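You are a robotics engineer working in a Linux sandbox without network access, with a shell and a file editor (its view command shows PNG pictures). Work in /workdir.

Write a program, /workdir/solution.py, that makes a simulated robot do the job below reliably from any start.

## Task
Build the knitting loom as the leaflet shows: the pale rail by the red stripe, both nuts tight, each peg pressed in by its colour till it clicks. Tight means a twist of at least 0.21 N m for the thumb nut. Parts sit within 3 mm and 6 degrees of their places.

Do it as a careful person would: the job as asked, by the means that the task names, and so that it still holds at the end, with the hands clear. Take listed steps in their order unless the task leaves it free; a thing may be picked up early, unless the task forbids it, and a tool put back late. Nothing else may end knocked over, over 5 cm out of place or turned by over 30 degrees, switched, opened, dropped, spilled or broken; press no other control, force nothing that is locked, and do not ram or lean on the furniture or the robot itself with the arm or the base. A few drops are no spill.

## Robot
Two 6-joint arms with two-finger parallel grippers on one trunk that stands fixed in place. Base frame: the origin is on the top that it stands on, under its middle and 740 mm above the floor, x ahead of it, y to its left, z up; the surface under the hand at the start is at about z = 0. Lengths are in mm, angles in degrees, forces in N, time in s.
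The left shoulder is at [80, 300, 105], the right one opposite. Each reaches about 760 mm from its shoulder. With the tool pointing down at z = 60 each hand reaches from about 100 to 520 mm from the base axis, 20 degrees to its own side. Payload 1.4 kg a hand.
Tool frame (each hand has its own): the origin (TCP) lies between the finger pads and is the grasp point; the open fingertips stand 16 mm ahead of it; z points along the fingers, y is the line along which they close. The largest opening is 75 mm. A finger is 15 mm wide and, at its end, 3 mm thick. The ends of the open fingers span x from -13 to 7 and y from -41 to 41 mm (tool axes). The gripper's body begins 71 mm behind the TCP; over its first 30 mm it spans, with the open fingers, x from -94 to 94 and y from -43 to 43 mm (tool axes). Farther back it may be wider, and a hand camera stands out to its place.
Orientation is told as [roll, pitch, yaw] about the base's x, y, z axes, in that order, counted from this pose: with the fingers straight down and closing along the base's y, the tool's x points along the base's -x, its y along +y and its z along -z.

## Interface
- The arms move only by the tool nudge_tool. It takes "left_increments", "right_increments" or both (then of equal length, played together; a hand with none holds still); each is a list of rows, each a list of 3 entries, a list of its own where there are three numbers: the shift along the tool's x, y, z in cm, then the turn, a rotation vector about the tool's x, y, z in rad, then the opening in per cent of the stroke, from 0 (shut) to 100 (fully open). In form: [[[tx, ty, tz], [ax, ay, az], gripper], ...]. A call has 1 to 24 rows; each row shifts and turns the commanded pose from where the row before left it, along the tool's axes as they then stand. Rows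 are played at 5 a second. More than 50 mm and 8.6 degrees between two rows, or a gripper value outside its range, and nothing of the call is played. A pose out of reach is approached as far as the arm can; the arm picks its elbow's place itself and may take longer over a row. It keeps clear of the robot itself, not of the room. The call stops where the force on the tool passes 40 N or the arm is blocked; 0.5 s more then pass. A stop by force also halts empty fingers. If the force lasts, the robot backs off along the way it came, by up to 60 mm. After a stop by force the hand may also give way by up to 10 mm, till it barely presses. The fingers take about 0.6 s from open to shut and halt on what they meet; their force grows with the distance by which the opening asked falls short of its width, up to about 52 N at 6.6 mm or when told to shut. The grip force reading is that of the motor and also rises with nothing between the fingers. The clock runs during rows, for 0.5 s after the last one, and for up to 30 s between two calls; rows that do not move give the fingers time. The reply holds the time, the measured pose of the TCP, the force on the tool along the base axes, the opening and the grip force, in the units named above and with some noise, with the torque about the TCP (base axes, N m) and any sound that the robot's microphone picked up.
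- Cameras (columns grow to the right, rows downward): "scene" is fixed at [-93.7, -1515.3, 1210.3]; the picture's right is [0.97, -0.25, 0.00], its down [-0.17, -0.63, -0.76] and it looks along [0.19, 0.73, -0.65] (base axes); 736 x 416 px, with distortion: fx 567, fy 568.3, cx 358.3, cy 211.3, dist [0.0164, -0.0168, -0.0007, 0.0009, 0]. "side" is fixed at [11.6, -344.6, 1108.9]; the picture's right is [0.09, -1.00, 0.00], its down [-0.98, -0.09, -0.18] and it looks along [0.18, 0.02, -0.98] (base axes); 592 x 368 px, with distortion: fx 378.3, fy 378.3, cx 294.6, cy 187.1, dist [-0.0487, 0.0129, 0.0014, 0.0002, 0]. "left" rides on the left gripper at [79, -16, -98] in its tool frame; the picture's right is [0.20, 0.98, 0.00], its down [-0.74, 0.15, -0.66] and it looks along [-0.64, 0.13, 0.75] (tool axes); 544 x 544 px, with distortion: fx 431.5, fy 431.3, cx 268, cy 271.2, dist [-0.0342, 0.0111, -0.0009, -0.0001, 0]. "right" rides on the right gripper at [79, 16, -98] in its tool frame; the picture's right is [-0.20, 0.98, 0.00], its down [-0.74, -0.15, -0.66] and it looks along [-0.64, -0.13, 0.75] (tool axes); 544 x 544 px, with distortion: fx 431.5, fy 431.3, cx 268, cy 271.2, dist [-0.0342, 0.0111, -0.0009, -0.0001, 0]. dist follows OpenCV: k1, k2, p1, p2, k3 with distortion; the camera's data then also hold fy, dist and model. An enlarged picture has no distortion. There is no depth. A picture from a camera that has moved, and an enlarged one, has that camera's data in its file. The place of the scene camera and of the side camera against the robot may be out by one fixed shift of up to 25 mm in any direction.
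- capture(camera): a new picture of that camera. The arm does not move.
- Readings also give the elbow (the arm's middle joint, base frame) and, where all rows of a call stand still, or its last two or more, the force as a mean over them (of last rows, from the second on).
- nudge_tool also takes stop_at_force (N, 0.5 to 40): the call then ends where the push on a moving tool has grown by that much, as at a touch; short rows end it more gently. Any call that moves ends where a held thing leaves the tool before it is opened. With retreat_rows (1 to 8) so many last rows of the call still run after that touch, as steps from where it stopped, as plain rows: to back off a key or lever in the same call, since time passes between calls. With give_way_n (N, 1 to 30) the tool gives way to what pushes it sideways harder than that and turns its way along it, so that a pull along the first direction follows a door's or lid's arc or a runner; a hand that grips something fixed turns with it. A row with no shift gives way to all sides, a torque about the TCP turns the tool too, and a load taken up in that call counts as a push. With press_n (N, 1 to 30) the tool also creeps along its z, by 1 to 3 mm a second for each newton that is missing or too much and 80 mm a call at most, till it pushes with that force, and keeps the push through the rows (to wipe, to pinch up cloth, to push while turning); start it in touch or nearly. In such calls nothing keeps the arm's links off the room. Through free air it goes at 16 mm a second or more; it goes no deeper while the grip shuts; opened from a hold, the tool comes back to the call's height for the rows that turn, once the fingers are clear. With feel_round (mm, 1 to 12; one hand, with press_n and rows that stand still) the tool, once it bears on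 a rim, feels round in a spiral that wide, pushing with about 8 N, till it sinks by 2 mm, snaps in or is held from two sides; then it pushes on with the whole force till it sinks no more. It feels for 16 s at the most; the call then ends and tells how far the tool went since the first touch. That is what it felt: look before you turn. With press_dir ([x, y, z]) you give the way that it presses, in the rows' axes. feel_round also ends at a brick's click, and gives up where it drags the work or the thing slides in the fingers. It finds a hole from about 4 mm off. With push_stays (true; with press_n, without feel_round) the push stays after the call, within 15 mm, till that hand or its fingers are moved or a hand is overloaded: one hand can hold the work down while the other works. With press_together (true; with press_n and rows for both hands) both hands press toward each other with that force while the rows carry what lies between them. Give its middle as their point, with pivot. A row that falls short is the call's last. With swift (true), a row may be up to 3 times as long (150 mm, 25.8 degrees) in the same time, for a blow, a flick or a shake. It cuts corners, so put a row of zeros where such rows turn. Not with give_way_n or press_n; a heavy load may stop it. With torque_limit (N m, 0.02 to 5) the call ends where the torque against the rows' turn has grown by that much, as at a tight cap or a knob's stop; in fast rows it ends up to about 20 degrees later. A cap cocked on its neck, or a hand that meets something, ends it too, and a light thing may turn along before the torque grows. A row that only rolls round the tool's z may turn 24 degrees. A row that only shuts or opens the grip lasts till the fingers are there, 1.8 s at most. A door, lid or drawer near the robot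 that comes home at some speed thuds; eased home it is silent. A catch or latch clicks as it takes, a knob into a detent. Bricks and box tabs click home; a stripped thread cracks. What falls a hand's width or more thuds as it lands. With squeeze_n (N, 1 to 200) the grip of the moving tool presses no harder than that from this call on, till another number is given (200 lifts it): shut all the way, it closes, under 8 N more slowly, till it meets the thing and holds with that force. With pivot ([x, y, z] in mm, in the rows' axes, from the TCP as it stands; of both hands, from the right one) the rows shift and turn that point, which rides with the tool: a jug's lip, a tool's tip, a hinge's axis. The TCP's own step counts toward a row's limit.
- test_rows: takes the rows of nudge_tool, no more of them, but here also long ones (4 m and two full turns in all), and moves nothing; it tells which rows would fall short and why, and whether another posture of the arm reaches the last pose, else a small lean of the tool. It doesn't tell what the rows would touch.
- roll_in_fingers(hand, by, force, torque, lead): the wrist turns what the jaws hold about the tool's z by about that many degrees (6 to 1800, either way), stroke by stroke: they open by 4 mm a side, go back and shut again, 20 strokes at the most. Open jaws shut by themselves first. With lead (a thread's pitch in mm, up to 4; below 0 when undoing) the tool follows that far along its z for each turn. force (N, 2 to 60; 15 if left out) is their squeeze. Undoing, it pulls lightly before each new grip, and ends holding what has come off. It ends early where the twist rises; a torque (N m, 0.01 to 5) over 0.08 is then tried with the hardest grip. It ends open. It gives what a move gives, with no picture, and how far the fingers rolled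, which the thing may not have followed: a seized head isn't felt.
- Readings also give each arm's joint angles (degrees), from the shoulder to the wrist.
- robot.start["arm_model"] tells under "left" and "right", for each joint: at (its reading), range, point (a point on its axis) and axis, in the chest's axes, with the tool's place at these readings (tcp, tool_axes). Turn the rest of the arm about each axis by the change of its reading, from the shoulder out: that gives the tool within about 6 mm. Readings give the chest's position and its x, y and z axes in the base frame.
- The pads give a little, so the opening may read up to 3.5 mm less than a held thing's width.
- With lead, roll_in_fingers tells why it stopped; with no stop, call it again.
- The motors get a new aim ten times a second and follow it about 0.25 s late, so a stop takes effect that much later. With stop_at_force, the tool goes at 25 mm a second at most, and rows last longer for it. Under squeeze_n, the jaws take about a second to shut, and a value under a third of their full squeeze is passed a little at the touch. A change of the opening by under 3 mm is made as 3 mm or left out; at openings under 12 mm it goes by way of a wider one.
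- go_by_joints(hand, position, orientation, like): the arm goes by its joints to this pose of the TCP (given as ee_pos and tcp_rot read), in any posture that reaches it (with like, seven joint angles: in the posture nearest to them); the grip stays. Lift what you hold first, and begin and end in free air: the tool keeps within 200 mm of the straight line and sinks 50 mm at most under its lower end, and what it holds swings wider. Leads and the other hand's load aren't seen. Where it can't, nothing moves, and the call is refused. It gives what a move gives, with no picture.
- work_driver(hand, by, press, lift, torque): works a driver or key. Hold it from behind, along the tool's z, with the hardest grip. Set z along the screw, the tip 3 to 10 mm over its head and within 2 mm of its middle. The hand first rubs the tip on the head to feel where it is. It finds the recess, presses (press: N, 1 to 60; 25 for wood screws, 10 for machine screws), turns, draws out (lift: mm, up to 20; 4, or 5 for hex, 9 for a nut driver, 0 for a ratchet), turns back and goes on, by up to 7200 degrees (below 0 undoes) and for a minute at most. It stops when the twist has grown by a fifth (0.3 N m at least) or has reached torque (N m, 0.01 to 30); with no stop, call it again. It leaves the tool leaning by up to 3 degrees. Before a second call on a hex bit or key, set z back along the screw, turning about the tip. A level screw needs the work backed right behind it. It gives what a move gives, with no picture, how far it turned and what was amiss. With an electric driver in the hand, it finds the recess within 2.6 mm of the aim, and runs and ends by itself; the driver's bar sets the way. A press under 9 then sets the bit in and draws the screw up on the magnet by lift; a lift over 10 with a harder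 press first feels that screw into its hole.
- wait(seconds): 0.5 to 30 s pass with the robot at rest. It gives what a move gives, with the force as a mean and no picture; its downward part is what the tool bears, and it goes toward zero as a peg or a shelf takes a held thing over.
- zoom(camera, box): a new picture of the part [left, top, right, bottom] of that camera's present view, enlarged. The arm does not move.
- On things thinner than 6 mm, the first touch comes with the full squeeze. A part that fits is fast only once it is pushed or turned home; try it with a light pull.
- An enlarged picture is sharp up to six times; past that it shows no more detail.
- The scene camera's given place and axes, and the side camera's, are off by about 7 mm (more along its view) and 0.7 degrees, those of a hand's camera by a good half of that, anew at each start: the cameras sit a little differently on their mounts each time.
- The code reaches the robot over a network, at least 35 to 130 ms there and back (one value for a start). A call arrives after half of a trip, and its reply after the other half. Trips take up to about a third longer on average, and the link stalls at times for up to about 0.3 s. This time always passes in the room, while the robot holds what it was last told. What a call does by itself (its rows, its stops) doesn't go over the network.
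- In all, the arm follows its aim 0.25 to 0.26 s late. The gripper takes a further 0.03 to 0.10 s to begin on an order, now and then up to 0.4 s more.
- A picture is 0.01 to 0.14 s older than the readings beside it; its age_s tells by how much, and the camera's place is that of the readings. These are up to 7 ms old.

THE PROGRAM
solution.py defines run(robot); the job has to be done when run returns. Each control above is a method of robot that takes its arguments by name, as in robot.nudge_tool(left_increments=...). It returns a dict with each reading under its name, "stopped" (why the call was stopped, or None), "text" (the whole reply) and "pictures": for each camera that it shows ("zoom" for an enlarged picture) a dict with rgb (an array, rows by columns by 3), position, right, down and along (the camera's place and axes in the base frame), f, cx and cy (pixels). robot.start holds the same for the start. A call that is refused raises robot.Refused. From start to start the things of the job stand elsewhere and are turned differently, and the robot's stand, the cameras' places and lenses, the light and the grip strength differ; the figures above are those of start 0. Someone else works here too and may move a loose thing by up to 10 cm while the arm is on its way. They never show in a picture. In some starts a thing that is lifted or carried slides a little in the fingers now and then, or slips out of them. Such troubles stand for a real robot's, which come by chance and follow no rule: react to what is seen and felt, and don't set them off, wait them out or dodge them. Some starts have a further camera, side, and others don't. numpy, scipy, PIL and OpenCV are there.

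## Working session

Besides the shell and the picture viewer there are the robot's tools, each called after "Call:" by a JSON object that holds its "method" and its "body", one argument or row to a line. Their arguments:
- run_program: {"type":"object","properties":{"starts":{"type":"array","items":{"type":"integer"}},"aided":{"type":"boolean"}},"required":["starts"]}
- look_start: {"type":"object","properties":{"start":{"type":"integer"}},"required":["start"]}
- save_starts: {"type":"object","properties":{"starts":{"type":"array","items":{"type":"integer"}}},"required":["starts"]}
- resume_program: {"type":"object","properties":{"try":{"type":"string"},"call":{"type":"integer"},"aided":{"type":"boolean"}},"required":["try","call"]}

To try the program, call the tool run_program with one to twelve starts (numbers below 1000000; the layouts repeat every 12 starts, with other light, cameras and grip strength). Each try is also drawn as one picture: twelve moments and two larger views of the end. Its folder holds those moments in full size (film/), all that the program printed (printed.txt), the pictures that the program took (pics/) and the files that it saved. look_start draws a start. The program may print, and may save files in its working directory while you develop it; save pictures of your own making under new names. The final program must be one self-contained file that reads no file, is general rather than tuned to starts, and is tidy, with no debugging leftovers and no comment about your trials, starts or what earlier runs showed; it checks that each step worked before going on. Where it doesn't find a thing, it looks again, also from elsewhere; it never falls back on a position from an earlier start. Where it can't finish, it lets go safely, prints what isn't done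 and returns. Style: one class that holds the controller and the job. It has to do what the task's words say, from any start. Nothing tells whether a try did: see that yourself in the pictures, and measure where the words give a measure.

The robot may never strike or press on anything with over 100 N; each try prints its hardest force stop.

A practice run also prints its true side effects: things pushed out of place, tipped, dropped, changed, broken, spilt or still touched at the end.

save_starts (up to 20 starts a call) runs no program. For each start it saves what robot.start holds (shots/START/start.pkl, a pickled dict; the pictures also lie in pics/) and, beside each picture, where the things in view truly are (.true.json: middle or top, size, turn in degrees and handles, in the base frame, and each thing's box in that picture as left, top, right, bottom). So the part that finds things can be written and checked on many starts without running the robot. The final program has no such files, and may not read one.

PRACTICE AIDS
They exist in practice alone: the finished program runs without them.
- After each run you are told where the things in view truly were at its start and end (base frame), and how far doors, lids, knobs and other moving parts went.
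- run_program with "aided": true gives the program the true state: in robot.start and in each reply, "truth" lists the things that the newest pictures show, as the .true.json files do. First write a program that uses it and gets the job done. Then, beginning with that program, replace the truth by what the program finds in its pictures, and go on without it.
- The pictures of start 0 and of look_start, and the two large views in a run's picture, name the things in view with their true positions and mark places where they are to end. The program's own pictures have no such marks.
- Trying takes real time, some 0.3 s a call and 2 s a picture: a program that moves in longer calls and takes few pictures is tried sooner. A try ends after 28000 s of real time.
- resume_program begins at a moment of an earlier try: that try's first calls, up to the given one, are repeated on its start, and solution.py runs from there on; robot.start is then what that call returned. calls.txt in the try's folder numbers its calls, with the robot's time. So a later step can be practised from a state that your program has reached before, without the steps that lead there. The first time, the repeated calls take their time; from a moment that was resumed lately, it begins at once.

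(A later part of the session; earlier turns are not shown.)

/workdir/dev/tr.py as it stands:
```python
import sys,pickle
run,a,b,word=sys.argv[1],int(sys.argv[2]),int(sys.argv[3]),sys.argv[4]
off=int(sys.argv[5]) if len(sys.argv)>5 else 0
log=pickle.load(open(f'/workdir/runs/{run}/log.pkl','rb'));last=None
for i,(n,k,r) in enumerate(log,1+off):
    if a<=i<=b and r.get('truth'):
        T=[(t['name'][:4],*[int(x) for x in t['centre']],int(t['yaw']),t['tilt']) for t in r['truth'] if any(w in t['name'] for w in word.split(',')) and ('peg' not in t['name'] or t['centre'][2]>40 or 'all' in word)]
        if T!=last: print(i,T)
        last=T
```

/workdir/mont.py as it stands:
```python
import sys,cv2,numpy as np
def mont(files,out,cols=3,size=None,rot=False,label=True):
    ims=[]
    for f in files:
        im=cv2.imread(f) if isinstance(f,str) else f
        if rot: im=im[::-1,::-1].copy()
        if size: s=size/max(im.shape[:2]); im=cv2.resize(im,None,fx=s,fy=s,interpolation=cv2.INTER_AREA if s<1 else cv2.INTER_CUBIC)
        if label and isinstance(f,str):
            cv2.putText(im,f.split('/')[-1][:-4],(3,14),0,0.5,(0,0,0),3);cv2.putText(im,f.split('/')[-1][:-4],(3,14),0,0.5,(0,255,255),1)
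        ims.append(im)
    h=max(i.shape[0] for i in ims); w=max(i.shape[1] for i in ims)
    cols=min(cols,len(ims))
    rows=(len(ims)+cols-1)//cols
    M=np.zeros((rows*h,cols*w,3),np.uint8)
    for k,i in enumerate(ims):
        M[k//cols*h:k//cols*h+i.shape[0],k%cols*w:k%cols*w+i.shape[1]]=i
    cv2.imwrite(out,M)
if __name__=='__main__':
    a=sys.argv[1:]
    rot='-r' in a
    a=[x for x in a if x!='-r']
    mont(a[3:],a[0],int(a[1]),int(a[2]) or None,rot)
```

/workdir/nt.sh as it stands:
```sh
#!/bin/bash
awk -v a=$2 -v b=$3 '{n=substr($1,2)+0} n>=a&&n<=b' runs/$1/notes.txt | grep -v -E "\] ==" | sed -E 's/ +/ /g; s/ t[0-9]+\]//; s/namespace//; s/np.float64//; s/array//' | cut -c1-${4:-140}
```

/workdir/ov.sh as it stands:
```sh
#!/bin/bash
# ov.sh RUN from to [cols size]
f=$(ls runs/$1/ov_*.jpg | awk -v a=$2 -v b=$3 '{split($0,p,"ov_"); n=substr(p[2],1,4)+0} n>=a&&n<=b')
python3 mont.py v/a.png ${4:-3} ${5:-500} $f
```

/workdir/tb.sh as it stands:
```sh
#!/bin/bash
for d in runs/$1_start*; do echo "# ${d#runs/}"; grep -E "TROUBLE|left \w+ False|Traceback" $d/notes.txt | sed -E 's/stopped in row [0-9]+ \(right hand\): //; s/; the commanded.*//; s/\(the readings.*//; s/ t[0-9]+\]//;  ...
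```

Call:
{"method": "run_program", "body": {
  "starts": [168,169,170,171,172,173,174,175,176,177,178,179],
  "aided": true
}}

```text
start 168: the program ran to its end; ended at 1317 s after 1042 calls; force stops 0; side effects: none; picture: runs/031_start168/film.png
truly, at the start (base frame, mm): knitting loom stand middle [275.0, -252.0, 41.0], turned -93.0 degrees; pale rail middle [386.0, -237.0, 11.0], turned -91.0 degrees; dark rail middle [469.0, -269.0, 11.0], turned -85.0 degrees; clamp bar middle [167.0, -125.0, 7.0], turned -14.0 degrees; clamp bar middle [462.0, -21.0, 7.0], turned -128.0 degrees; orange loom peg middle [243.0, -466.0, 34.0], turned 90.0 degrees; teal loom peg middle [358.0, -522.0, 7.0], turned 126.0 degrees; orange loom peg middle [243.0, -508.0, 34.0], turned 90.0 degrees; teal loom peg middle [383.0, -604.0, 7.0], turned 90.0 degrees; orange loom peg middle [177.0, -615.0, 7.0], turned -78.0 degrees; teal loom peg middle [89.0, -442.0, 7.0], turned -14.0 degrees; orange loom peg middle [386.0, -459.0, 7.0], turned -137.0 degrees; teal loom peg middle [288.0, -634.0, 34.0], turned 90.0 degrees; orange loom peg middle [288.0, -550.0, 34.0], turned 90.0 degrees; teal loom peg middle [243.0, -592.0, 34.0], turned 90.0 degrees; thumb nut middle [62.0, 85.0, 8.0], turned 148.0 degrees
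truly, at the end (base frame, mm): knitting loom stand middle [275.0, -252.0, 41.0], turned -93.0 degrees; pale rail middle [247.0, -251.0, 45.0], turned -93.0 degrees; dark rail middle [303.0, -254.0, 45.0], turned 87.0 degrees; clamp bar middle [281.0, -123.0, 63.0], turned -93.0 degrees; clamp bar middle [267.0, -381.0, 63.0], turned -93.0 degrees; orange loom peg middle [300.0, -294.0, 73.0], turned 148.0 degrees; teal loom peg middle [298.0, -334.0, 72.0], turned 168.0 degrees; orange loom peg middle [305.0, -214.0, 73.0], turned -172.0 degrees; teal loom peg middle [250.0, -211.0, 73.0], turned -167.0 degrees; orange loom peg middle [252.0, -171.0, 72.0], turned -128.0 degrees; teal loom peg middle [245.0, -290.0, 73.0], turned 175.0 degrees; orange loom peg middle [247.0, -250.0, 72.0], turned -151.0 degrees; teal loom peg middle [307.0, -174.0, 72.0], turned -154.0 degrees; orange loom peg middle [243.0, -330.0, 73.0], turned 170.0 degrees; teal loom peg middle [303.0, -254.0, 73.0], turned -173.0 degrees; thumb nut middle [268.0, -382.0, 77.0], turned 111.0 degrees
The loom is built.

start 169: the program ran to its end; ended at 1400 s after 1208 calls; force stops 0; side effects: none; picture: runs/031_start169/film.png
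truly, at the start (base frame, mm): knitting loom stand middle [243.0, -218.0, 41.0], turned -102.0 degrees; pale rail middle [412.0, -198.0, 11.0], turned -89.0 degrees; dark rail middle [466.0, -298.0, 11.0], turned 88.0 degrees; clamp bar middle [85.0, -39.0, 7.0], turned -2.0 degrees; clamp bar middle [261.0, 16.0, 7.0], turned 84.0 degrees; orange loom peg middle [324.0, -420.0, 7.0], turned -180.0 degrees; teal loom peg middle [386.0, -513.0, 7.0], turned 4.0 degrees; orange loom peg middle [243.0, -508.0, 34.0], turned 90.0 degrees; teal loom peg middle [433.0, -566.0, 7.0], turned -81.0 degrees; orange loom peg middle [112.0, -631.0, 7.0], turned -77.0 degrees; teal loom peg middle [243.0, -550.0, 34.0], turned 90.0 degrees; orange loom peg middle [327.0, -476.0, 7.0], turned 84.0 degrees; teal loom peg middle [366.0, -576.0, 7.0], turned -65.0 degrees; orange loom peg middle [288.0, -550.0, 34.0], turned 90.0 degrees; teal loom peg middle [243.0, -592.0, 34.0], turned 90.0 degrees; thumb nut middle [249.0, 236.0, 8.0], turned 77.0 degrees
truly, at the end (base frame, mm): knitting loom stand middle [243.0, -218.0, 41.0], turned -102.0 degrees; pale rail middle [215.0, -213.0, 45.0], turned -102.0 degrees; dark rail middle [270.0, -224.0, 45.0], turned 78.0 degrees; clamp bar middle [215.0, -344.0, 63.0], turned -102.0 degrees; clamp bar middle [269.0, -90.0, 63.0], turned 78.0 degrees; orange loom peg middle [232.0, -134.0, 72.0], turned -130.0 degrees; teal loom peg middle [223.0, -174.0, 73.0], turned -179.0 degrees; orange loom peg middle [261.0, -263.0, 72.0], turned 158.0 degrees; teal loom peg middle [207.0, -252.0, 72.0], turned -128.0 degrees; orange loom peg middle [215.0, -213.0, 73.0], turned -144.0 degrees; teal loom peg middle [253.0, -302.0, 72.0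], turned 179.0 degrees; orange loom peg middle [199.0, -291.0, 72.0], turned -148.0 degrees; teal loom peg middle [286.0, -145.0, 73.0], turned -180.0 degrees; orange loom peg middle [278.0, -185.0, 72.0], turned 179.0 degrees; teal loom peg middle [270.0, -224.0, 72.0], turned 177.0 degrees; thumb nut middle [216.0, -345.0, 77.0], turned -35.0 degrees
The loom is built.

start 170: the program ran to its end; ended at 1299 s after 1054 calls; force stops 0; side effects: none; picture: runs/031_start170/film.png
truly, at the start (base frame, mm): knitting loom stand middle [280.0, -250.0, 41.0], turned -90.0 degrees; pale rail middle [380.0, -236.0, 11.0], turned -94.0 degrees; dark rail middle [441.0, -377.0, 11.0], turned -89.0 degrees; clamp bar middle [349.0, 47.0, 7.0], turned -11.0 degrees; clamp bar middle [141.0, -136.0, 7.0], turned -122.0 degrees; orange loom peg middle [146.0, -444.0, 7.0], turned 9.0 degrees; teal loom peg middle [288.0, -508.0, 34.0], turned 90.0 degrees; orange loom peg middle [243.0, -508.0, 34.0], turned 90.0 degrees; teal loom peg middle [288.0, -592.0, 34.0], turned 90.0 degrees; orange loom peg middle [131.0, -643.0, 7.0], turned -46.0 degrees; teal loom peg middle [95.0, -503.0, 7.0], turned -103.0 degrees; orange loom peg middle [338.0, -479.0, 7.0], turned -139.0 degrees; teal loom peg middle [288.0, -634.0, 34.0], turned 90.0 degrees; orange loom peg middle [288.0, -550.0, 34.0], turned 90.0 degrees; teal loom peg middle [186.0, -547.0, 7.0], turned 85.0 degrees; thumb nut middle [285.0, 22.0, 8.0], turned -54.0 degrees
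truly, at the end (base frame, mm): knitting loom stand middle [280.0, -250.0, 41.0], turned -90.0 degrees; pale rail middle [252.0, -251.0, 45.0], turned -90.0 degrees; dark rail middle [307.0, -250.0, 45.0], turned 90.0 degrees; clamp bar middle [279.0, -380.0, 63.0], turned -90.0 degrees; clamp bar middle [279.0, -121.0, 63.0], turned 90.0 degrees; orange loom peg middle [252.0, -331.0, 73.0], turned 171.0 degrees; teal loom peg middle [307.0, -170.0, 72.0], turned 171.0 degrees; orange loom peg middle [307.0, -290.0, 73.0], turned 171.0 degrees; teal loom peg middle [307.0, -330.0, 72.0], turned 170.0 degrees; orange loom peg middle [252.0, -171.0, 72.0], turned -176.0 degrees; teal loom peg middle [252.0, -211.0, 73.0], turned -159.0 degrees; orange loom peg middle [252.0, -251.0, 72.0], turned -179.0 degrees; teal loom peg middle [307.0, -250.0, 72.0], turned -168.0 degrees; orange loom peg middle [307.0, -210.0, 73.0], turned -170.0 degrees; teal loom peg middle [252.0, -291.0, 73.0], turned -172.0 degrees; thumb nut middle [280.0, -380.0, 77.0], turned 136.0 degrees
The loom is built.

start 171: the program ran to its end; ended at 1349 s after 1110 calls; force stops 0; side effects: none; picture: runs/031_start171/film.png
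truly, at the start (base frame, mm): knitting loom stand middle [265.0, -253.0, 41.0], turned -89.0 degrees; pale rail middle [379.0, -322.0, 11.0], turned -92.0 degrees; dark rail middle [468.0, -142.0, 11.0], turned -95.0 degrees; clamp bar middle [401.0, -12.0, 7.0], turned 176.0 degrees; clamp bar middle [140.0, -76.0, 7.0], turned 57.0 degrees; orange loom peg middle [165.0, -389.0, 7.0], turned 78.0 degrees; teal loom peg middle [288.0, -508.0, 34.0], turned 90.0 degrees; orange loom peg middle [70.0, -432.0, 7.0], turned -34.0 degrees; teal loom peg middle [385.0, -538.0, 7.0], turned 30.0 degrees; orange loom peg middle [133.0, -735.0, 7.0], turned -95.0 degrees; teal loom peg middle [152.0, -530.0, 7.0], turned 131.0 degrees; orange loom peg middle [288.0, -466.0, 34.0], turned 90.0 degrees; teal loom peg middle [431.0, -602.0, 7.0], turned 127.0 degrees; orange loom peg middle [288.0, -550.0, 34.0], turned 90.0 degrees; teal loom peg middle [243.0, -592.0, 34.0], turned 90.0 degrees; thumb nut middle [244.0, 74.0, 8.0], turned 126.0 degrees
truly, at the end (base frame, mm): knitting loom stand middle [266.0, -253.0, 41.0], turned -89.0 degrees; pale rail middle [238.0, -253.0, 45.0], turned 91.0 degrees; dark rail middle [293.0, -252.0, 45.0], turned -89.0 degrees; clamp bar middle [267.0, -383.0, 63.0], turned 91.0 degrees; clamp bar middle [263.0, -123.0, 63.0], turned -89.0 degrees; orange loom peg middle [237.0, -173.0, 73.0], turned -143.0 degrees; teal loom peg middle [292.0, -172.0, 72.0], turned 172.0 degrees; orange loom peg middle [239.0, -333.0, 72.0], turned 130.0 degrees; teal loom peg middle [237.0, -213.0, 72.0], turned -139.0 degrees; orange loom peg middle [238.0, -253.0, 73.0], turned -159.0 degrees; teal loom peg middle [294.0, -332.0, 72.0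], turned 174.0 degrees; orange loom peg middle [293.0, -212.0, 72.0], turned 171.0 degrees; teal loom peg middle [238.0, -293.0, 72.0], turned 160.0 degrees; orange loom peg middle [294.0, -292.0, 73.0], turned 151.0 degrees; teal loom peg middle [293.0, -252.0, 73.0], turned 170.0 degrees; thumb nut middle [267.0, -383.0, 77.0], turned 61.0 degrees
The loom is built.

start 172: the program ran to its end; ended at 1498 s after 1440 calls; force stops 0; side effects: none; picture: runs/031_start172/film.png
truly, at the start (base frame, mm): knitting loom stand middle [280.0, -235.0, 41.0], turned -91.0 degrees; pale rail middle [390.0, -250.0, 11.0], turned -90.0 degrees; dark rail middle [446.0, -237.0, 11.0], turned -93.0 degrees; clamp bar middle [283.0, 21.0, 7.0], turned -72.0 degrees; clamp bar middle [111.0, -102.0, 7.0], turned 21.0 degrees; orange loom peg middle [131.0, -389.0, 7.0], turned 178.0 degrees; teal loom peg middle [420.0, -463.0, 7.0], turned -57.0 degrees; orange loom peg middle [149.0, -479.0, 7.0], turned 164.0 degrees; teal loom peg middle [282.0, -577.0, 34.0], turned 89.0 degrees; orange loom peg middle [130.0, -711.0, 7.0], turned 164.0 degrees; teal loom peg middle [238.0, -534.0, 34.0], turned 89.0 degrees; orange loom peg middle [337.0, -437.0, 7.0], turned -89.0 degrees; teal loom peg middle [339.0, -696.0, 7.0], turned -159.0 degrees; orange loom peg middle [283.0, -535.0, 34.0], turned 89.0 degrees; teal loom peg middle [155.0, -609.0, 7.0], turned 83.0 degrees; thumb nut middle [149.0, 85.0, 8.0], turned -37.0 degrees
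truly, at the end (base frame, mm): knitting loom stand middle [280.0, -235.0, 41.0], turned -91.0 degrees; pale rail middle [252.0, -235.0, 45.0], turned -91.0 degrees; dark rail middle [308.0, -235.0, 45.0], turned -91.0 degrees; clamp bar middle [283.0, -105.0, 63.0], turned -91.0 degrees; clamp bar middle [277.0, -365.0, 63.0], turned -91.0 degrees; orange loom peg middle [253.0, -155.0, 73.0], turned -141.0 degrees; teal loom peg middle [251.0, -275.0, 72.0], turned 163.0 degrees; orange loom peg middle [250.0, -315.0, 73.0], turned -162.0 degrees; teal loom peg middle [308.0, -235.0, 73.0], turned 172.0 degrees; orange loom peg middle [252.0, -235.0, 72.0], turned 177.0 degrees; teal loom peg middle [306.0, -315.0, 73.0], turned 151.0 degrees; orange loom peg middle [308.0, -195.0, 73.0], turned -34.0 degrees; teal loom peg middle [253.0, -195.0, 72.0], turned 164.0 degrees; orange loom peg middle [307.0, -275.0, 73.0], turned 170.0 degrees; teal loom peg middle [309.0, -155.0, 72.0], turned -156.0 degrees; thumb nut middle [283.0, -105.0, 77.0], turned 44.0 degrees
The loom is built.

start 173: the program ran to its end; ended at 1339 s after 1127 calls; force stops 0; side effects: none; picture: runs/031_start173/film.png
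truly, at the start (base frame, mm): knitting loom stand middle [271.0, -258.0, 41.0], turned -90.0 degrees; pale rail middle [381.0, -245.0, 11.0], turned -93.0 degrees; dark rail middle [453.0, -258.0, 11.0], turned 99.0 degrees; clamp bar middle [476.0, -2.0, 7.0], turned -67.0 degrees; clamp bar middle [216.0, -27.0, 7.0], turned -102.0 degrees; orange loom peg middle [243.0, -466.0, 34.0], turned 90.0 degrees; teal loom peg middle [345.0, -521.0, 7.0], turned 53.0 degrees; orange loom peg middle [80.0, -502.0, 7.0], turned -90.0 degrees; teal loom peg middle [288.0, -592.0, 34.0], turned 90.0 degrees; orange loom peg middle [169.0, -702.0, 7.0], turned 161.0 degrees; teal loom peg middle [143.0, -524.0, 7.0], turned 69.0 degrees; orange loom peg middle [402.0, -437.0, 7.0], turned 171.0 degrees; teal loom peg middle [301.0, -696.0, 7.0], turned 173.0 degrees; orange loom peg middle [288.0, -550.0, 34.0], turned 90.0 degrees; teal loom peg middle [163.0, -577.0, 7.0], turned 142.0 degrees; thumb nut middle [306.0, 103.0, 8.0], turned 128.0 degrees
truly, at the end (base frame, mm): knitting loom stand middle [271.0, -258.0, 41.0], turned -90.0 degrees; pale rail middle [242.0, -258.0, 45.0], turned -90.0 degrees; dark rail middle [298.0, -258.0, 45.0], turned -90.0 degrees; clamp bar middle [270.0, -387.0, 63.0], turned -90.0 degrees; clamp bar middle [270.0, -128.0, 63.0], turned -90.0 degrees; orange loom peg middle [298.0, -218.0, 73.0], turned 172.0 degrees; teal loom peg middle [242.0, -218.0, 72.0], turned -139.0 degrees; orange loom peg middle [243.0, -338.0, 72.0], turned 178.0 degrees; teal loom peg middle [298.0, -178.0, 72.0], turned -169.0 degrees; orange loom peg middle [242.0, -258.0, 72.0], turned -165.0 degrees; teal loom peg middle [298.0, -338.0,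 72.0], turned -179.0 degrees; orange loom peg middle [242.0, -178.0, 73.0], turned -150.0 degrees; teal loom peg middle [242.0, -298.0, 73.0], turned -162.0 degrees; orange loom peg middle [298.0, -298.0, 73.0], turned 169.0 degrees; teal loom peg middle [298.0, -258.0, 73.0], turned -172.0 degrees; thumb nut middle [271.0, -388.0, 77.0], turned 150.0 degrees
The loom is built.

start 174: the program ran to its end; ended at 1591 s after 1330 calls; force stops 0; side effects: none; picture: runs/031_start174/film.png
truly, at the start (base frame, mm): knitting loom stand middle [268.0, -250.0, 41.0], turned -94.0 degrees; pale rail middle [384.0, -166.0, 11.0], turned -86.0 degrees; dark rail middle [461.0, -297.0, 11.0], turned -88.0 degrees; clamp bar middle [279.0, -21.0, 7.0], turned -169.0 degrees; clamp bar middle [131.0, -123.0, 7.0], turned 13.0 degrees; orange loom peg middle [102.0, -454.0, 7.0], turned -142.0 degrees; teal loom peg middle [386.0, -486.0, 7.0], turned 88.0 degrees; orange loom peg middle [196.0, -484.0, 7.0], turned -167.0 degrees; teal loom peg middle [288.0, -592.0, 34.0], turned 90.0 degrees; orange loom peg middle [181.0, -683.0, 7.0], turned -121.0 degrees; teal loom peg middle [160.0, -520.0, 7.0], turned 95.0 degrees; orange loom peg middle [387.0, -375.0, 7.0], turned 108.0 degrees; teal loom peg middle [355.0, -743.0, 7.0], turned -73.0 degrees; orange loom peg middle [380.0, -589.0, 7.0], turned -63.0 degrees; teal loom peg middle [83.0, -592.0, 7.0], turned -65.0 degrees; thumb nut middle [130.0, 27.0, 8.0], turned 127.0 degrees
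truly, at the end (base frame, mm): knitting loom stand middle [268.0, -250.0, 41.0], turned -94.0 degrees; pale rail middle [240.0, -248.0, 45.0], turned -94.0 degrees; dark rail middle [295.0, -252.0, 45.0], turned 86.0 degrees; clamp bar middle [260.0, -379.0, 63.0], turned 87.0 degrees; clamp bar middle [276.0, -120.0, 63.0], turned -94.0 degrees; orange loom peg middle [235.0, -328.0, 72.0], turned 83.0 degrees; teal loom peg middle [290.0, -332.0, 72.0], turned 155.0 degrees; orange loom peg middle [293.0, -292.0, 72.0], turned 173.0 degrees; teal loom peg middle [300.0, -172.0, 72.0], turned -174.0 degrees; orange loom peg middle [240.0, -248.0, 73.0], turned -167.0 degrees; teal loom peg middle [295.0, -252.0, 73.0], turned -177.0 degrees; orange loom peg middle [298.0, -212.0, 73.0], turned -163.0 degrees; teal loom peg middle [242.0, -208.0, 73.0], turned -147.0 degrees; orange loom peg middle [245.0, -168.0, 73.0], turned -90.0 degrees; teal loom peg middle [237.0, -288.0, 73.0], turned 173.0 degrees; thumb nut middle [276.0, -120.0, 77.0], turned 162.0 degrees
The loom is built.

start 175: the program ran to its end; ended at 1544 s after 1394 calls; force stops 0; side effects: none; picture: runs/031_start175/film.png
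truly, at the start (base frame, mm): knitting loom stand middle [261.0, -265.0, 41.0], turned -87.0 degrees; pale rail middle [379.0, -235.0, 11.0], turned -90.0 degrees; dark rail middle [435.0, -232.0, 11.0], turned -86.0 degrees; clamp bar middle [429.0, -15.0, 7.0], turned 158.0 degrees; clamp bar middle [185.0, -42.0, 7.0], turned -75.0 degrees; orange loom peg middle [243.0, -466.0, 34.0], turned 90.0 degrees; teal loom peg middle [347.0, -523.0, 7.0], turned -46.0 degrees; orange loom peg middle [68.0, -472.0, 7.0], turned -87.0 degrees; teal loom peg middle [431.0, -510.0, 7.0], turned 172.0 degrees; orange loom peg middle [203.0, -707.0, 7.0], turned -130.0 degrees; teal loom peg middle [243.0, -550.0, 34.0], turned 90.0 degrees; orange loom peg middle [387.0, -453.0, 7.0], turned 169.0 degrees; teal loom peg middle [283.0, -726.0, 7.0], turned 93.0 degrees; orange loom peg middle [371.0, -607.0, 7.0], turned -67.0 degrees; teal loom peg middle [192.0, -558.0, 7.0], turned 83.0 degrees; thumb nut middle [270.0, 52.0, 8.0], turned -119.0 degrees
truly, at the end (base frame, mm): knitting loom stand middle [261.0, -265.0, 41.0], turned -87.0 degrees; pale rail middle [233.0, -267.0, 45.0], turned -87.0 degrees; dark rail middle [289.0, -265.0, 45.0], turned -87.0 degrees; clamp bar middle [267.0, -395.0, 63.0], turned 93.0 degrees; clamp bar middle [255.0, -136.0, 63.0], turned -87.0 degrees; orange loom peg middle [291.0, -305.0, 72.0], turned 155.0 degrees; teal loom peg middle [285.0, -185.0, 73.0], turned -138.0 degrees; orange loom peg middle [287.0, -225.0, 73.0], turned -154.0 degrees; teal loom peg middle [235.0, -307.0, 72.0], turned 171.0 degrees; orange loom peg middle [237.0, -347.0, 73.0], turned 166.0 degrees; teal loom peg middle [293.0, -345.0,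 72.0], turned 154.0 degrees; orange loom peg middle [229.0, -187.0, 73.0], turned -81.0 degrees; teal loom peg middle [231.0, -227.0, 73.0], turned -155.0 degrees; orange loom peg middle [233.0, -267.0, 73.0], turned 171.0 degrees; teal loom peg middle [289.0, -265.0, 72.0], turned -167.0 degrees; thumb nut middle [255.0, -136.0, 77.0], turned -31.0 degrees
The loom is built.

start 176: the program ran to its end; ended at 581 s after 465 calls; force stops 0; side effects: none; picture: runs/031_start176/film.png
truly, at the start (base frame, mm): knitting loom stand middle [280.0, -200.0, 41.0], turned -90.0 degrees; pale rail middle [411.0, -224.0, 11.0], turned -93.0 degrees; dark rail middle [479.0, -90.0, 11.0], turned 94.0 degrees; clamp bar middle [390.0, 52.0, 7.0], turned -69.0 degrees; clamp bar middle [266.0, 15.0, 7.0], turned -123.0 degrees; orange loom peg middle [156.0, -274.0, 7.0], turned -158.0 degrees; teal loom peg middle [473.0, -434.0, 7.0], turned -103.0 degrees; orange loom peg middle [243.0, -458.0, 34.0], turned 90.0 degrees; teal loom peg middle [405.0, -533.0, 7.0], turned 13.0 degrees; orange loom peg middle [164.0, -502.0, 7.0], turned -151.0 degrees; teal loom peg middle [243.0, -500.0, 34.0], turned 90.0 degrees; orange loom peg middle [430.0, -410.0, 7.0], turned 81.0 degrees; teal loom peg middle [176.0, -675.0, 7.0], turned -115.0 degrees; orange loom peg middle [288.0, -500.0, 34.0], turned 90.0 degrees; teal loom peg middle [243.0, -542.0, 34.0], turned 90.0 degrees; thumb nut middle [163.0, 126.0, 8.0], turned 163.0 degrees
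truly, at the end (base frame, mm): knitting loom stand middle [280.0, -200.0, 41.0], turned -90.0 degrees; pale rail middle [251.0, -201.0, 45.0], turned -90.0 degrees; dark rail middle [307.0, -200.0, 45.0], turned 90.0 degrees; clamp bar middle [361.0, 14.0, 13.0], turned -58.0 degrees; clamp bar middle [279.0, -71.0, 63.0], turned 90.0 degrees; orange loom peg middle [173.0, -113.0, 7.0], turned 25.0 degrees; teal loom peg middle [473.0, -434.0, 7.0], turned -103.0 degrees; orange loom peg middle [243.0, -458.0, 34.0], turned 90.0 degrees; teal loom peg middle [405.0, -533.0, 7.0], turned 13.0 degrees; orange loom peg middle [164.0, -502.0, 7.0], turned -151.0 degrees; teal loom peg middle [243.0, -500.0, 34.0], turned 90.0 degrees; orange loom peg middle [430.0, -410.0, 7.0], turned 81.0 degrees; teal loom peg middle [176.0, -675.0, 7.0], turned -115.0 degrees; orange loom peg middle [288.0, -500.0, 34.0], turned 90.0 degrees; teal loom peg middle [243.0, -542.0, 34.0], turned 90.0 degrees; thumb nut middle [163.0, 126.0, 8.0], turned 163.0 degrees
Not done: right clamp bar, left thumb nut, right thumb nut, peg 1 of the dark rail, peg 2 of the dark rail, peg 3 of the dark rail, peg 4 of the dark rail, peg 5 of the dark rail, peg 1 of the pale rail, peg 2 of the pale rail, peg 3 of the pale rail, peg 4 of the pale rail, peg 5 of the pale rail. The last trouble: a bar part doesn't show from close by.

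start 177: the program ran to its end; ended at 1399 s after 1102 calls; force stops 0; side effects: none; picture: runs/031_start177/film.png
truly, at the start (base frame, mm): knitting loom stand middle [267.0, -253.0, 41.0], turned -85.0 degrees; pale rail middle [381.0, -242.0, 11.0], turned -92.0 degrees; dark rail middle [444.0, -226.0, 11.0], turned -90.0 degrees; clamp bar middle [378.0, 6.0, 7.0], turned -42.0 degrees; clamp bar middle [248.0, -14.0, 7.0], turned -121.0 degrees; orange loom peg middle [150.0, -338.0, 7.0], turned 103.0 degrees; teal loom peg middle [414.0, -454.0, 7.0], turned 100.0 degrees; orange loom peg middle [243.0, -508.0, 34.0], turned 90.0 degrees; teal loom peg middle [322.0, -604.0, 7.0], turned 154.0 degrees; orange loom peg middle [123.0, -699.0, 7.0], turned -76.0 degrees; teal loom peg middle [243.0, -550.0, 34.0], turned 90.0 degrees; orange loom peg middle [363.0, -489.0, 7.0], turned 116.0 degrees; teal loom peg middle [344.0, -725.0, 7.0], turned -108.0 degrees; orange loom peg middle [350.0, -563.0, 7.0], turned 156.0 degrees; teal loom peg middle [90.0, -500.0, 7.0], turned 160.0 degrees; thumb nut middle [121.0, 47.0, 8.0], turned 126.0 degrees
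truly, at the end (base frame, mm): knitting loom stand middle [268.0, -252.0, 41.0], turned -85.0 degrees; pale rail middle [240.0, -254.0, 45.0], turned -85.0 degrees; dark rail middle [295.0, -250.0, 45.0], turned -85.0 degrees; clamp bar middle [278.0, -381.0, 63.0], turned -85.0 degrees; clamp bar middle [255.0, -122.0, 63.0], turned -85.0 degrees; orange loom peg middle [232.0, -174.0, 72.0], turned -139.0 degrees; teal loom peg middle [295.0, -250.0, 72.0], turned -159.0 degrees; orange loom peg middle [299.0, -290.0, 72.0], turned 174.0 degrees; teal loom peg middle [236.0, -214.0, 73.0], turned -150.0 degrees; orange loom peg middle [292.0, -210.0, 73.0], turned -169.0 degrees; teal loom peg middle [303.0, -329.0, 72.0], turned 155.0 degrees; orange loom peg middle [247.0, -334.0, 72.0], turned 170.0 degrees; teal loom peg middle [243.0, -294.0, 73.0], turned 173.0 degrees; orange loom peg middle [240.0, -254.0, 73.0], turned -155.0 degrees; teal loom peg middle [288.0, -170.0, 72.0], turned -138.0 degrees; thumb nut middle [256.0, -123.0, 77.0], turned 141.0 degrees
The loom is built.

start 178: the program ran to its end; ended at 1560 s after 1274 calls; force stops 1, the hardest at 41 N; side effects: none; picture: runs/031_start178/film.png
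truly, at the start (base frame, mm): knitting loom stand middle [280.0, -150.0, 41.0], turned -90.0 degrees; pale rail middle [403.0, -155.0, 11.0], turned -88.0 degrees; dark rail middle [478.0, -195.0, 11.0], turned 84.0 degrees; clamp bar middle [119.0, -127.0, 7.0], turned 99.0 degrees; clamp bar middle [352.0, 89.0, 7.0], turned -68.0 degrees; orange loom peg middle [171.0, -350.0, 7.0], turned 85.0 degrees; teal loom peg middle [323.0, -396.0, 7.0], turned 93.0 degrees; orange loom peg middle [243.0, -408.0, 34.0], turned 90.0 degrees; teal loom peg middle [364.0, -526.0, 7.0], turned 53.0 degrees; orange loom peg middle [187.0, -521.0, 7.0], turned -148.0 degrees; teal loom peg middle [243.0, -450.0, 34.0], turned 90.0 degrees; orange loom peg middle [393.0, -345.0, 7.0], turned 67.0 degrees; teal loom peg middle [352.0, -604.0, 7.0], turned -114.0 degrees; orange loom peg middle [430.0, -437.0, 7.0], turned 153.0 degrees; teal loom peg middle [243.0, -492.0, 34.0], turned 90.0 degrees; thumb nut middle [163.0, 180.0, 8.0], turned 153.0 degrees
truly, at the end (base frame, mm): knitting loom stand middle [280.0, -150.0, 41.0], turned -90.0 degrees; pale rail middle [251.0, -151.0, 45.0], turned -90.0 degrees; dark rail middle [308.0, -151.0, 45.0], turned 90.0 degrees; clamp bar middle [279.0, -20.0, 63.0], turned 90.0 degrees; clamp bar middle [280.0, -280.0, 63.0], turned -90.0 degrees; orange loom peg middle [252.0, -70.0, 72.0], turned -130.0 degrees; teal loom peg middle [251.0, -190.0, 73.0], turned -125.0 degrees; orange loom peg middle [308.0, -111.0, 72.0], turned -170.0 degrees; teal loom peg middle [307.0, -231.0, 72.0], turned -162.0 degrees; orange loom peg middle [252.0, -231.0, 73.0], turned -161.0 degrees; teal loom peg middle [308.0, -151.0, 72.0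], turned 171.0 degrees; orange loom peg middle [251.0, -150.0, 72.0], turned -157.0 degrees; teal loom peg middle [252.0, -110.0, 73.0], turned -136.0 degrees; orange loom peg middle [307.0, -191.0, 73.0], turned -150.0 degrees; teal loom peg middle [308.0, -71.0, 72.0], turned -151.0 degrees; thumb nut middle [280.0, -20.0, 77.0], turned -98.0 degrees
The loom is built.

start 179: the program ran to its end; ended at 1545 s after 1284 calls; force stops 0; side effects: none; picture: runs/031_start179/film.png
truly, at the start (base frame, mm): knitting loom stand middle [280.0, -150.0, 41.0], turned -90.0 degrees; pale rail middle [408.0, -187.0, 11.0], turned -88.0 degrees; dark rail middle [473.0, -135.0, 11.0], turned 93.0 degrees; clamp bar middle [169.0, 82.0, 7.0], turned -165.0 degrees; clamp bar middle [346.0, 85.0, 7.0], turned 86.0 degrees; orange loom peg middle [132.0, -185.0, 7.0], turned 85.0 degrees; teal loom peg middle [411.0, -403.0, 7.0], turned 83.0 degrees; orange loom peg middle [158.0, -372.0, 7.0], turned -4.0 degrees; teal loom peg middle [288.0, -492.0, 34.0], turned 90.0 degrees; orange loom peg middle [262.0, -596.0, 7.0], turned -85.0 degrees; teal loom peg middle [87.0, -422.0, 7.0], turned 162.0 degrees; orange loom peg middle [344.0, -336.0, 7.0], turned 138.0 degrees; teal loom peg middle [422.0, -508.0, 7.0], turned -89.0 degrees; orange loom peg middle [288.0, -450.0, 34.0], turned 90.0 degrees; teal loom peg middle [96.0, -499.0, 7.0], turned -90.0 degrees; thumb nut middle [64.0, 140.0, 8.0], turned -83.0 degrees
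truly, at the end (base frame, mm): knitting loom stand middle [280.0, -150.0, 41.0], turned -90.0 degrees; pale rail middle [252.0, -151.0, 45.0], turned -90.0 degrees; dark rail middle [308.0, -150.0, 45.0], turned 90.0 degrees; clamp bar middle [279.0, -21.0, 63.0], turned 90.0 degrees; clamp bar middle [279.0, -280.0, 63.0], turned 90.0 degrees; orange loom peg middle [252.0, -231.0, 73.0], turned -162.0 degrees; teal loom peg middle [308.0, -230.0, 72.0], turned -167.0 degrees; orange loom peg middle [252.0, -71.0, 73.0], turned -138.0 degrees; teal loom peg middle [308.0, -70.0, 72.0], turned -170.0 degrees; orange loom peg middle [251.0, -151.0, 73.0], turned -133.0 degrees; teal loom peg middle [308.0, -150.0, 72.0], turned -149.0 degrees; orange loom peg middle [308.0, -190.0, 73.0], turned -156.0 degrees; teal loom peg middle [252.0, -111.0, 73.0], turned -136.0 degrees; orange loom peg middle [308.0, -110.0, 73.0], turned -169.0 degrees; teal loom peg middle [252.0, -190.0, 73.0], turned 166.0 degrees; thumb nut middle [280.0, -280.0, 77.0], turned -171.0 degrees
The loom is built.
```

```bash
cd /workdir && ./tb.sh 031 | cut -c1-700; ./nt.sh 031_start176 180 290 150; cat dev/st.py | head -30; python3 dev/st.py 031
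```

```text
# 031_start168
# 031_start169
58 a pale part has moved x2; 420 the arm fell short of a pose x1
# 031_start170
351 a nut part has moved x1
# 031_start171
# 031_start172
125 the held thing left the tool x1; 1344 a orange part has moved x1
# 031_start173
701 the peg 5 of the dark rail has missed its place x1
# 031_start174
623 a orange part has moved x1; 700 left orange False False x1; 709 a orange part has moved x1
# 031_start175
# 031_start176
131 a dark part has moved x1; 256 the held part doesn't show in the fingers x1; 257 the held thing left the tool x1; 285 a bar part has moved x2; 321 a bar part doesn't show from close by x8
# 031_start177
150 the held thing left the tool x1
# 031_start178
797 the force on the tool passed its limit at 41 N x1
# 031_start179
261 the arm fell short of a pose x2; 504 a nut part has moved x1
[186 at grip [-0.04 1.08 0.32 0.01 -0.08 0.3 ] [0.1, 0.0, 2.1]
[189 held 25.2 [0.81 0.39 9.77] [-0. -0.01 -1. ]
[192 attempt 0 [0. 0.]
[200 in bar [-0.61 0.16 22.49 0.15 0.06] 0.6
[201 in bar [-0.82 -0.29 20.12 0.15 0.16] 0.8
[202 down [ 0.69 -0.43 -0.49 -0.05 -0.14] 11.6
[206 left bar True True [ 0.65 -0.55 0.15 -0.11 0.07 -0.08]
[206 STEP right clamp bar
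[208 pick bar [371.14 53.16 6.95] 4.57 (spot=([0. , 0. , 9.5]), width=26, opening=40, heading=180, lean=15, skew=0, cant=0, direct=False, cost=0.5)
[224 at grip [ 0.67 -0.23 0.72 0.05 -0.29 0.01] [-0.8, -0.3, 2.2]
[227 held 25.0 [ 0.74 0.34 10.99] [-0.27 0. -0.96]
[229 place risk 0.67
[229 put down [339.32 11.12 21.03]
[239 pick bar [342.92 12.87 7.04] 0.05 (spot=([0. , 0. , 9.5]), width=26, opening=40, heading=180, lean=0, skew=0, cant=0, direct=True, cost=0.0)
[251 at grip [-1.04 -0.56 -2.35 -0.24 0.17 0.22] [5.1, 4.7, 2.6]
[256 TROUBLE the held part doesn't show in the fingers
[257 !! nudge_tool ['stopped in row 1 (right hand): the held thing left the tool; the commanded pose is now the measured one']
[257 TROUBLE stopped in row 1 (right hand): the held thing left the tool; the commanded pose is now the measured one
[273 pick bar [238.57 -99.03 63. ] 4.33 (spot=([15. , 0. , 9.5]), width=26, opening=40, heading=180, lean=0, skew=0, cant=0, direct=True, cost=1.0)
[285 TROUBLE a bar part has moved
import re,glob,sys,collections,numpy as np
np.set_printoptions(precision=2,suppress=True)
A=collections.defaultdict(list);F=collections.defaultdict(list)
for d in sorted(g for r in sys.argv[1:] for g in glob.glob(f'/workdir/runs/{r}_start*')):
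    L=[l for l in open(d+'/notes.txt') if 'surprise' not in l];fm=0
    for i,l in enumerate(L[:-1]):
        if 'STEP' in l: step=l.split('STEP ')[1].strip();key=('peg '+step.split()[-2]) if 'peg' in step else step.split()[-1]
        m=re.search(r'\] in (\w+) \[(.*)\] (\S+)',l)
        if m and not(re.search(r'\] in ',L[i+1]) and int(L[i+1][1:].split()[0])==int(l[1:].split()[0])+1):
            v=np.array(m[2].split(),float);e={'rail':30,'bar':26}.get(key,12);A[key].append([*v[:3],v[2]<e-2]);fm=0
        if ' press ' in l: fm=max(fm,float(l.split()[-1]))
        if 'snap' in l: F[d[-3:]].append(round(fm))
for k,v in A.items():
    v=np.array(v);g=v[:,3]>0;print(k,g.sum(),'of',len(v),'in',v[g,:2].mean(0),v[g,:2].std(0),'missed',v[~g,:3].round(1).tolist()[:14])
print(dict(F))
rail 24 of 24 in [-0.2   0.06] [0.62 0.44] missed []
bar 23 of 23 in [-0.05  0.15] [0.43 0.5 ] missed []
nut 22 of 29 in [-0.67 -0.15] [0.4  0.41] missed [[1.2, 0.8, 11.5], [0.7, 0.7, 11.3], [0.5, 0.3, 11.7], [-0.5, -0.1, 11.3], [-0.1, 0.4, 11.4], [-0.2, 0.2, 11.7], [-0.2, 0.9, 11.1]]
peg dark 57 of 63 in [-0.08 -0.02] [0.42 0.51] missed [[0.1, -1.5, 10.8], [1.5, -0.9, 11.2], [1.9, 0.1, 12.0], [1.7, 0.7, 11.7], [2.3, -0.3, 11.1], [2.1, 0.1, 11.3]]
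peg pale 55 of 56 in [0.2  0.05] [0.26 0.42] missed [[2.0, 0.6, 12.3]]
{'168': [14, 13, 14, 13, 13, 16, 13, 13, 15, 13], '169': [15, 15, 14, 15, 14, 13, 14, 14, 12, 14], '170': [14, 12, 12, 13, 11, 14, 13, 14, 12, 15], '171': [13, 16, 11, 14, 13, 12, 12, 15, 14, 13], '172': [14, 14, 14, 14, 15, 15, 13, 12, 14, 15], '173': [17, 13, 15, 12, 15, 14, 16, 19, 15, 14], '174': [12, 12, 14, 12, 14, 14, 12, 13, 13, 11], '175': [15, 13, 15, 15, 12, 15, 15, 14, 14, 14], '177': [16, 13, 14, 13, 14, 14, 13, 13, 15, 10], '178': [12, 10, 10, 12, 16, 18, 15, 13, 15, 12], '179': [14, 11, 15, 14, 16, 12, 12, 16, 13, 14]}
```

```bash
cd /workdir && python3 dev/tr.py 031_start176 240 300 clamp; ./ov.sh 031_start176 248 300 4 400; echo; ./nt.sh 031_start178 765 830 150; echo; ./nt.sh 031_start173 670 730 130
```

```text
240 [('clam', 362, 11, 7, -69, 0), ('clam', 279, -71, 63, 90, 0)]
252 [('clam', 362, 12, 7, -69, 0), ('clam', 279, -71, 63, 90, 0)]
253 [('clam', 362, 12, 34, -69, 0), ('clam', 279, -71, 63, 90, 0)]
254 [('clam', 362, 12, 13, -67, 21), ('clam', 279, -71, 63, 90, 0)]
255 [('clam', 361, 14, 13, -58, 90), ('clam', 279, -71, 63, 90, 0)]

[774 in orange [ 0.34 -0.1 10.07 -0.05 -0.01] -0.4
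[775 in orange [-0.12 -0.08 8.16 0.05 -0.02] 2.2
[776 press 6.16 [-0.14 0.35 6.65 0.05 -0.02] [ 0.05 0.07 -0.01] 4.2
[777 press 4.66 [-0.3 0.59 5.24 0.05 -0.02] [ 0.12 -0.16 -0.03] 6.7
[778 press 3.16 [-0.3 -0.45 4.31 0.34 -0.04] [ 0.29 -0.57 -0.07] 8.8
[779 press 1.66 [-0.21 -0.41 3.41 0.34 -0.04] [ 0.29 -0.22 -0.07] 11.4
[780 press 0.16 [-0.58 0.77 3.01 0.24 -0.03] [ 0.22 0.1 -0.06] 11.9
[781 press -1.34 [-0.23 0.01 1.3 0.34 -0.04] [ 0.47 -0.42 -0.12] 11.0
[782 !! nudge_tool ['heard: snap']
[782 press -2.84 [-0.36 0.03 -0.71 0.34 -0.04] [ 0.42 -0.4 -0.11] 10.6
[786 left orange True True [ 0.03 0.24 0.36 0.73 0.04 -0. ]
[786 STEP peg 5 of the dark rail
[794 pick teal [ 337.84 -609.91 6.87] 4.75 (spot=([ 0., 0., 51.]), width=16, opening=30, heading=0, lean=0, skew=0, cant=0, direct=True, cost=0.0)
[797 !! nudge_tool ['stopped in row 16 (right hand): the force on the tool passed its limit at 41 N (the readings are from after the stop); the comman
[797 TROUBLE stopped in row 16 (right hand): the force on the tool passed its limit at 41 N (the readings are from after the stop); the commanded pose
[812 pick teal [ 350.66 -531.73 6.78] 5.55 (spot=([ 0., 0., 51.]), width=16, opening=30, heading=180, lean=15, skew=0, cant=0, direct=False, cost=0.5)
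[817 surprise teal table 25.04 232 0.99 [-0.46 0.67 -0.23 0.02 -0.01 0.26]
[817 surprise teal table 28.12 62 0.97 [-0.23 0.5 -0.54 -0.04 0.02 0.1 ]
[825 at grip [ 0.29 0.26 -0.28 0.12 -0. 0.08] [-0.9, -0.2, 2.1]
[828 held 14.6 [0.21 0.2 9.51] [ 0.95 -0.02 -0.31]

[670 swivel [80. 0. 0.] [-0.16 -0.32 9.97] [-1. -0.04 -0.05]
[673 sw [ 0.82 -0.85 -1.28 0.1 0.19 0.47] 15.0 [5.2, 0.8, -0.6]
[674 sw [ 1.21 -1.04 -1.29 0.13 0.01 0.57] 15.2 [0.1, 0.1, -3.1]
[675 sw [ 2.71 -0.72 -1.77 -0.02 -0.49 0.57] 15.2 [5.8, -0.4, 0.1]
[676 sw [ 5.03 -1.28 -2.09 0.14 -1.09 0.57] 15.2 [5.2, 1.0, 0.2]
[677 sw [ 6.52 -0.8 -2.2 0.06 -1.32 0.66] 15.2 [4.9, 0.3, 1.0]
[678 sw [ 1.57 1.66 -0.67 0.26 -0.05 0.69] 15.2 [-5.0, -0.2, -2.0]
[680 swivelled 15.0 [-0.75 -0.55 10.5 ] [-0.2 -0.02 -0.98]
[682 attempt 0 [0. 0.]
[686 surprise holder table 15.68 43 1.0 [ 1.26 0.45 0. 0.01 -0.05 0.02]
[691 in teal [1.53 0.76 9.97 0.16 0.01] 10.5
[692 press 7.97 [ 1.41 -0.51 9.28 0.07 0.01] [-1.15 -0.54 0.26] 15.5
[693 press 6.47 [ 1.63 0.3 9. -0.13 -0.08] [-2.15 -0.19 0.46] 18.6
[694 press 4.97 [ 1.77 -0.01 8.21 -0.33 -0.07] [-3.19 -0.35 0.67] 19.8
[695 press 3.47 [ 1.65 0.42 7.01 -0.53 -0.05] [-4.21 -0.31 0.87] 23.3
[696 press 1.97 [ 1.95 -0.11 6.22 -0.62 -0.05] [-5.02 -0.56 1.03] 25.5
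[697 press 0.47 [ 2.77 -0.1 5.43 -0.92 -0.03] [-5.98 -0.45 1.19] 27.5
[698 press -1.03 [ 2.96 -0.1 4.44 -1.11 -0.02] [-7.32 -0.37 1.43] 30.3
[699 press -2.53 [ 2.85 -0.18 4.14 -1.21 -0.02] [-8.68 -0.29 1.68] 33.3
[701 TROUBLE the peg 5 of the dark rail has missed its place
[705 attempt 0 [0. 0.]
[715 in teal [-0.54 0.64 10.54 0.09 -0.02] 0.9
[716 in teal [-0.79 -0.34 7.9 0.2 0.16] 2.1
[717 press 5.9 [-0.8 0.25 6.7 0.2 0.17] [ 0.42 0.14 -0.1 ] 5.9
[718 press 4.4 [-1.01 -0.81 4.89 0.31 0.15] [ 0.84 -0.14 -0.2 ] 6.4
[719 press 2.9 [-1.02 -0.74 4.47 0.8 0.12] [ 1.34 0.33 -0.35] 7.1
[720 press 1.4 [-0.87 -0.37 3.07 0.9 0.12] [ 1.55 0.77 -0.41] 10.8
[721 press -0.1 [-0.76 0.3 2.46 0.99 0.12] [ 1.59 0.96 -0.43] 13.7
[722 press -1.6 [-1.11 -0.45 1.56 1.19 0.1 ] [ 1.51 0.67 -0.41] 15.4
[723 press -3.1 [-0.9 -0.88 0.46 1.19 0.1 ] [ 1.55 0.92 -0.42] 14.4
[724 press -4.6 [-0.99 0.33 -0.65 1.19 0.1 ] [ 1.43 1.49 -0.4 ] 14.7
[725 !! nudge_tool ['heard: snap']
[725 press -6.1 [-1.16 0.06 -2.35 1.19 0.1 ] [ 1.39 1.19 -0.38] 15.2
[729 left teal True True [ 0.09 0.31 0.23 1.79 -0.73 0. ]
[729 STEP peg 1 of the pale rail
```

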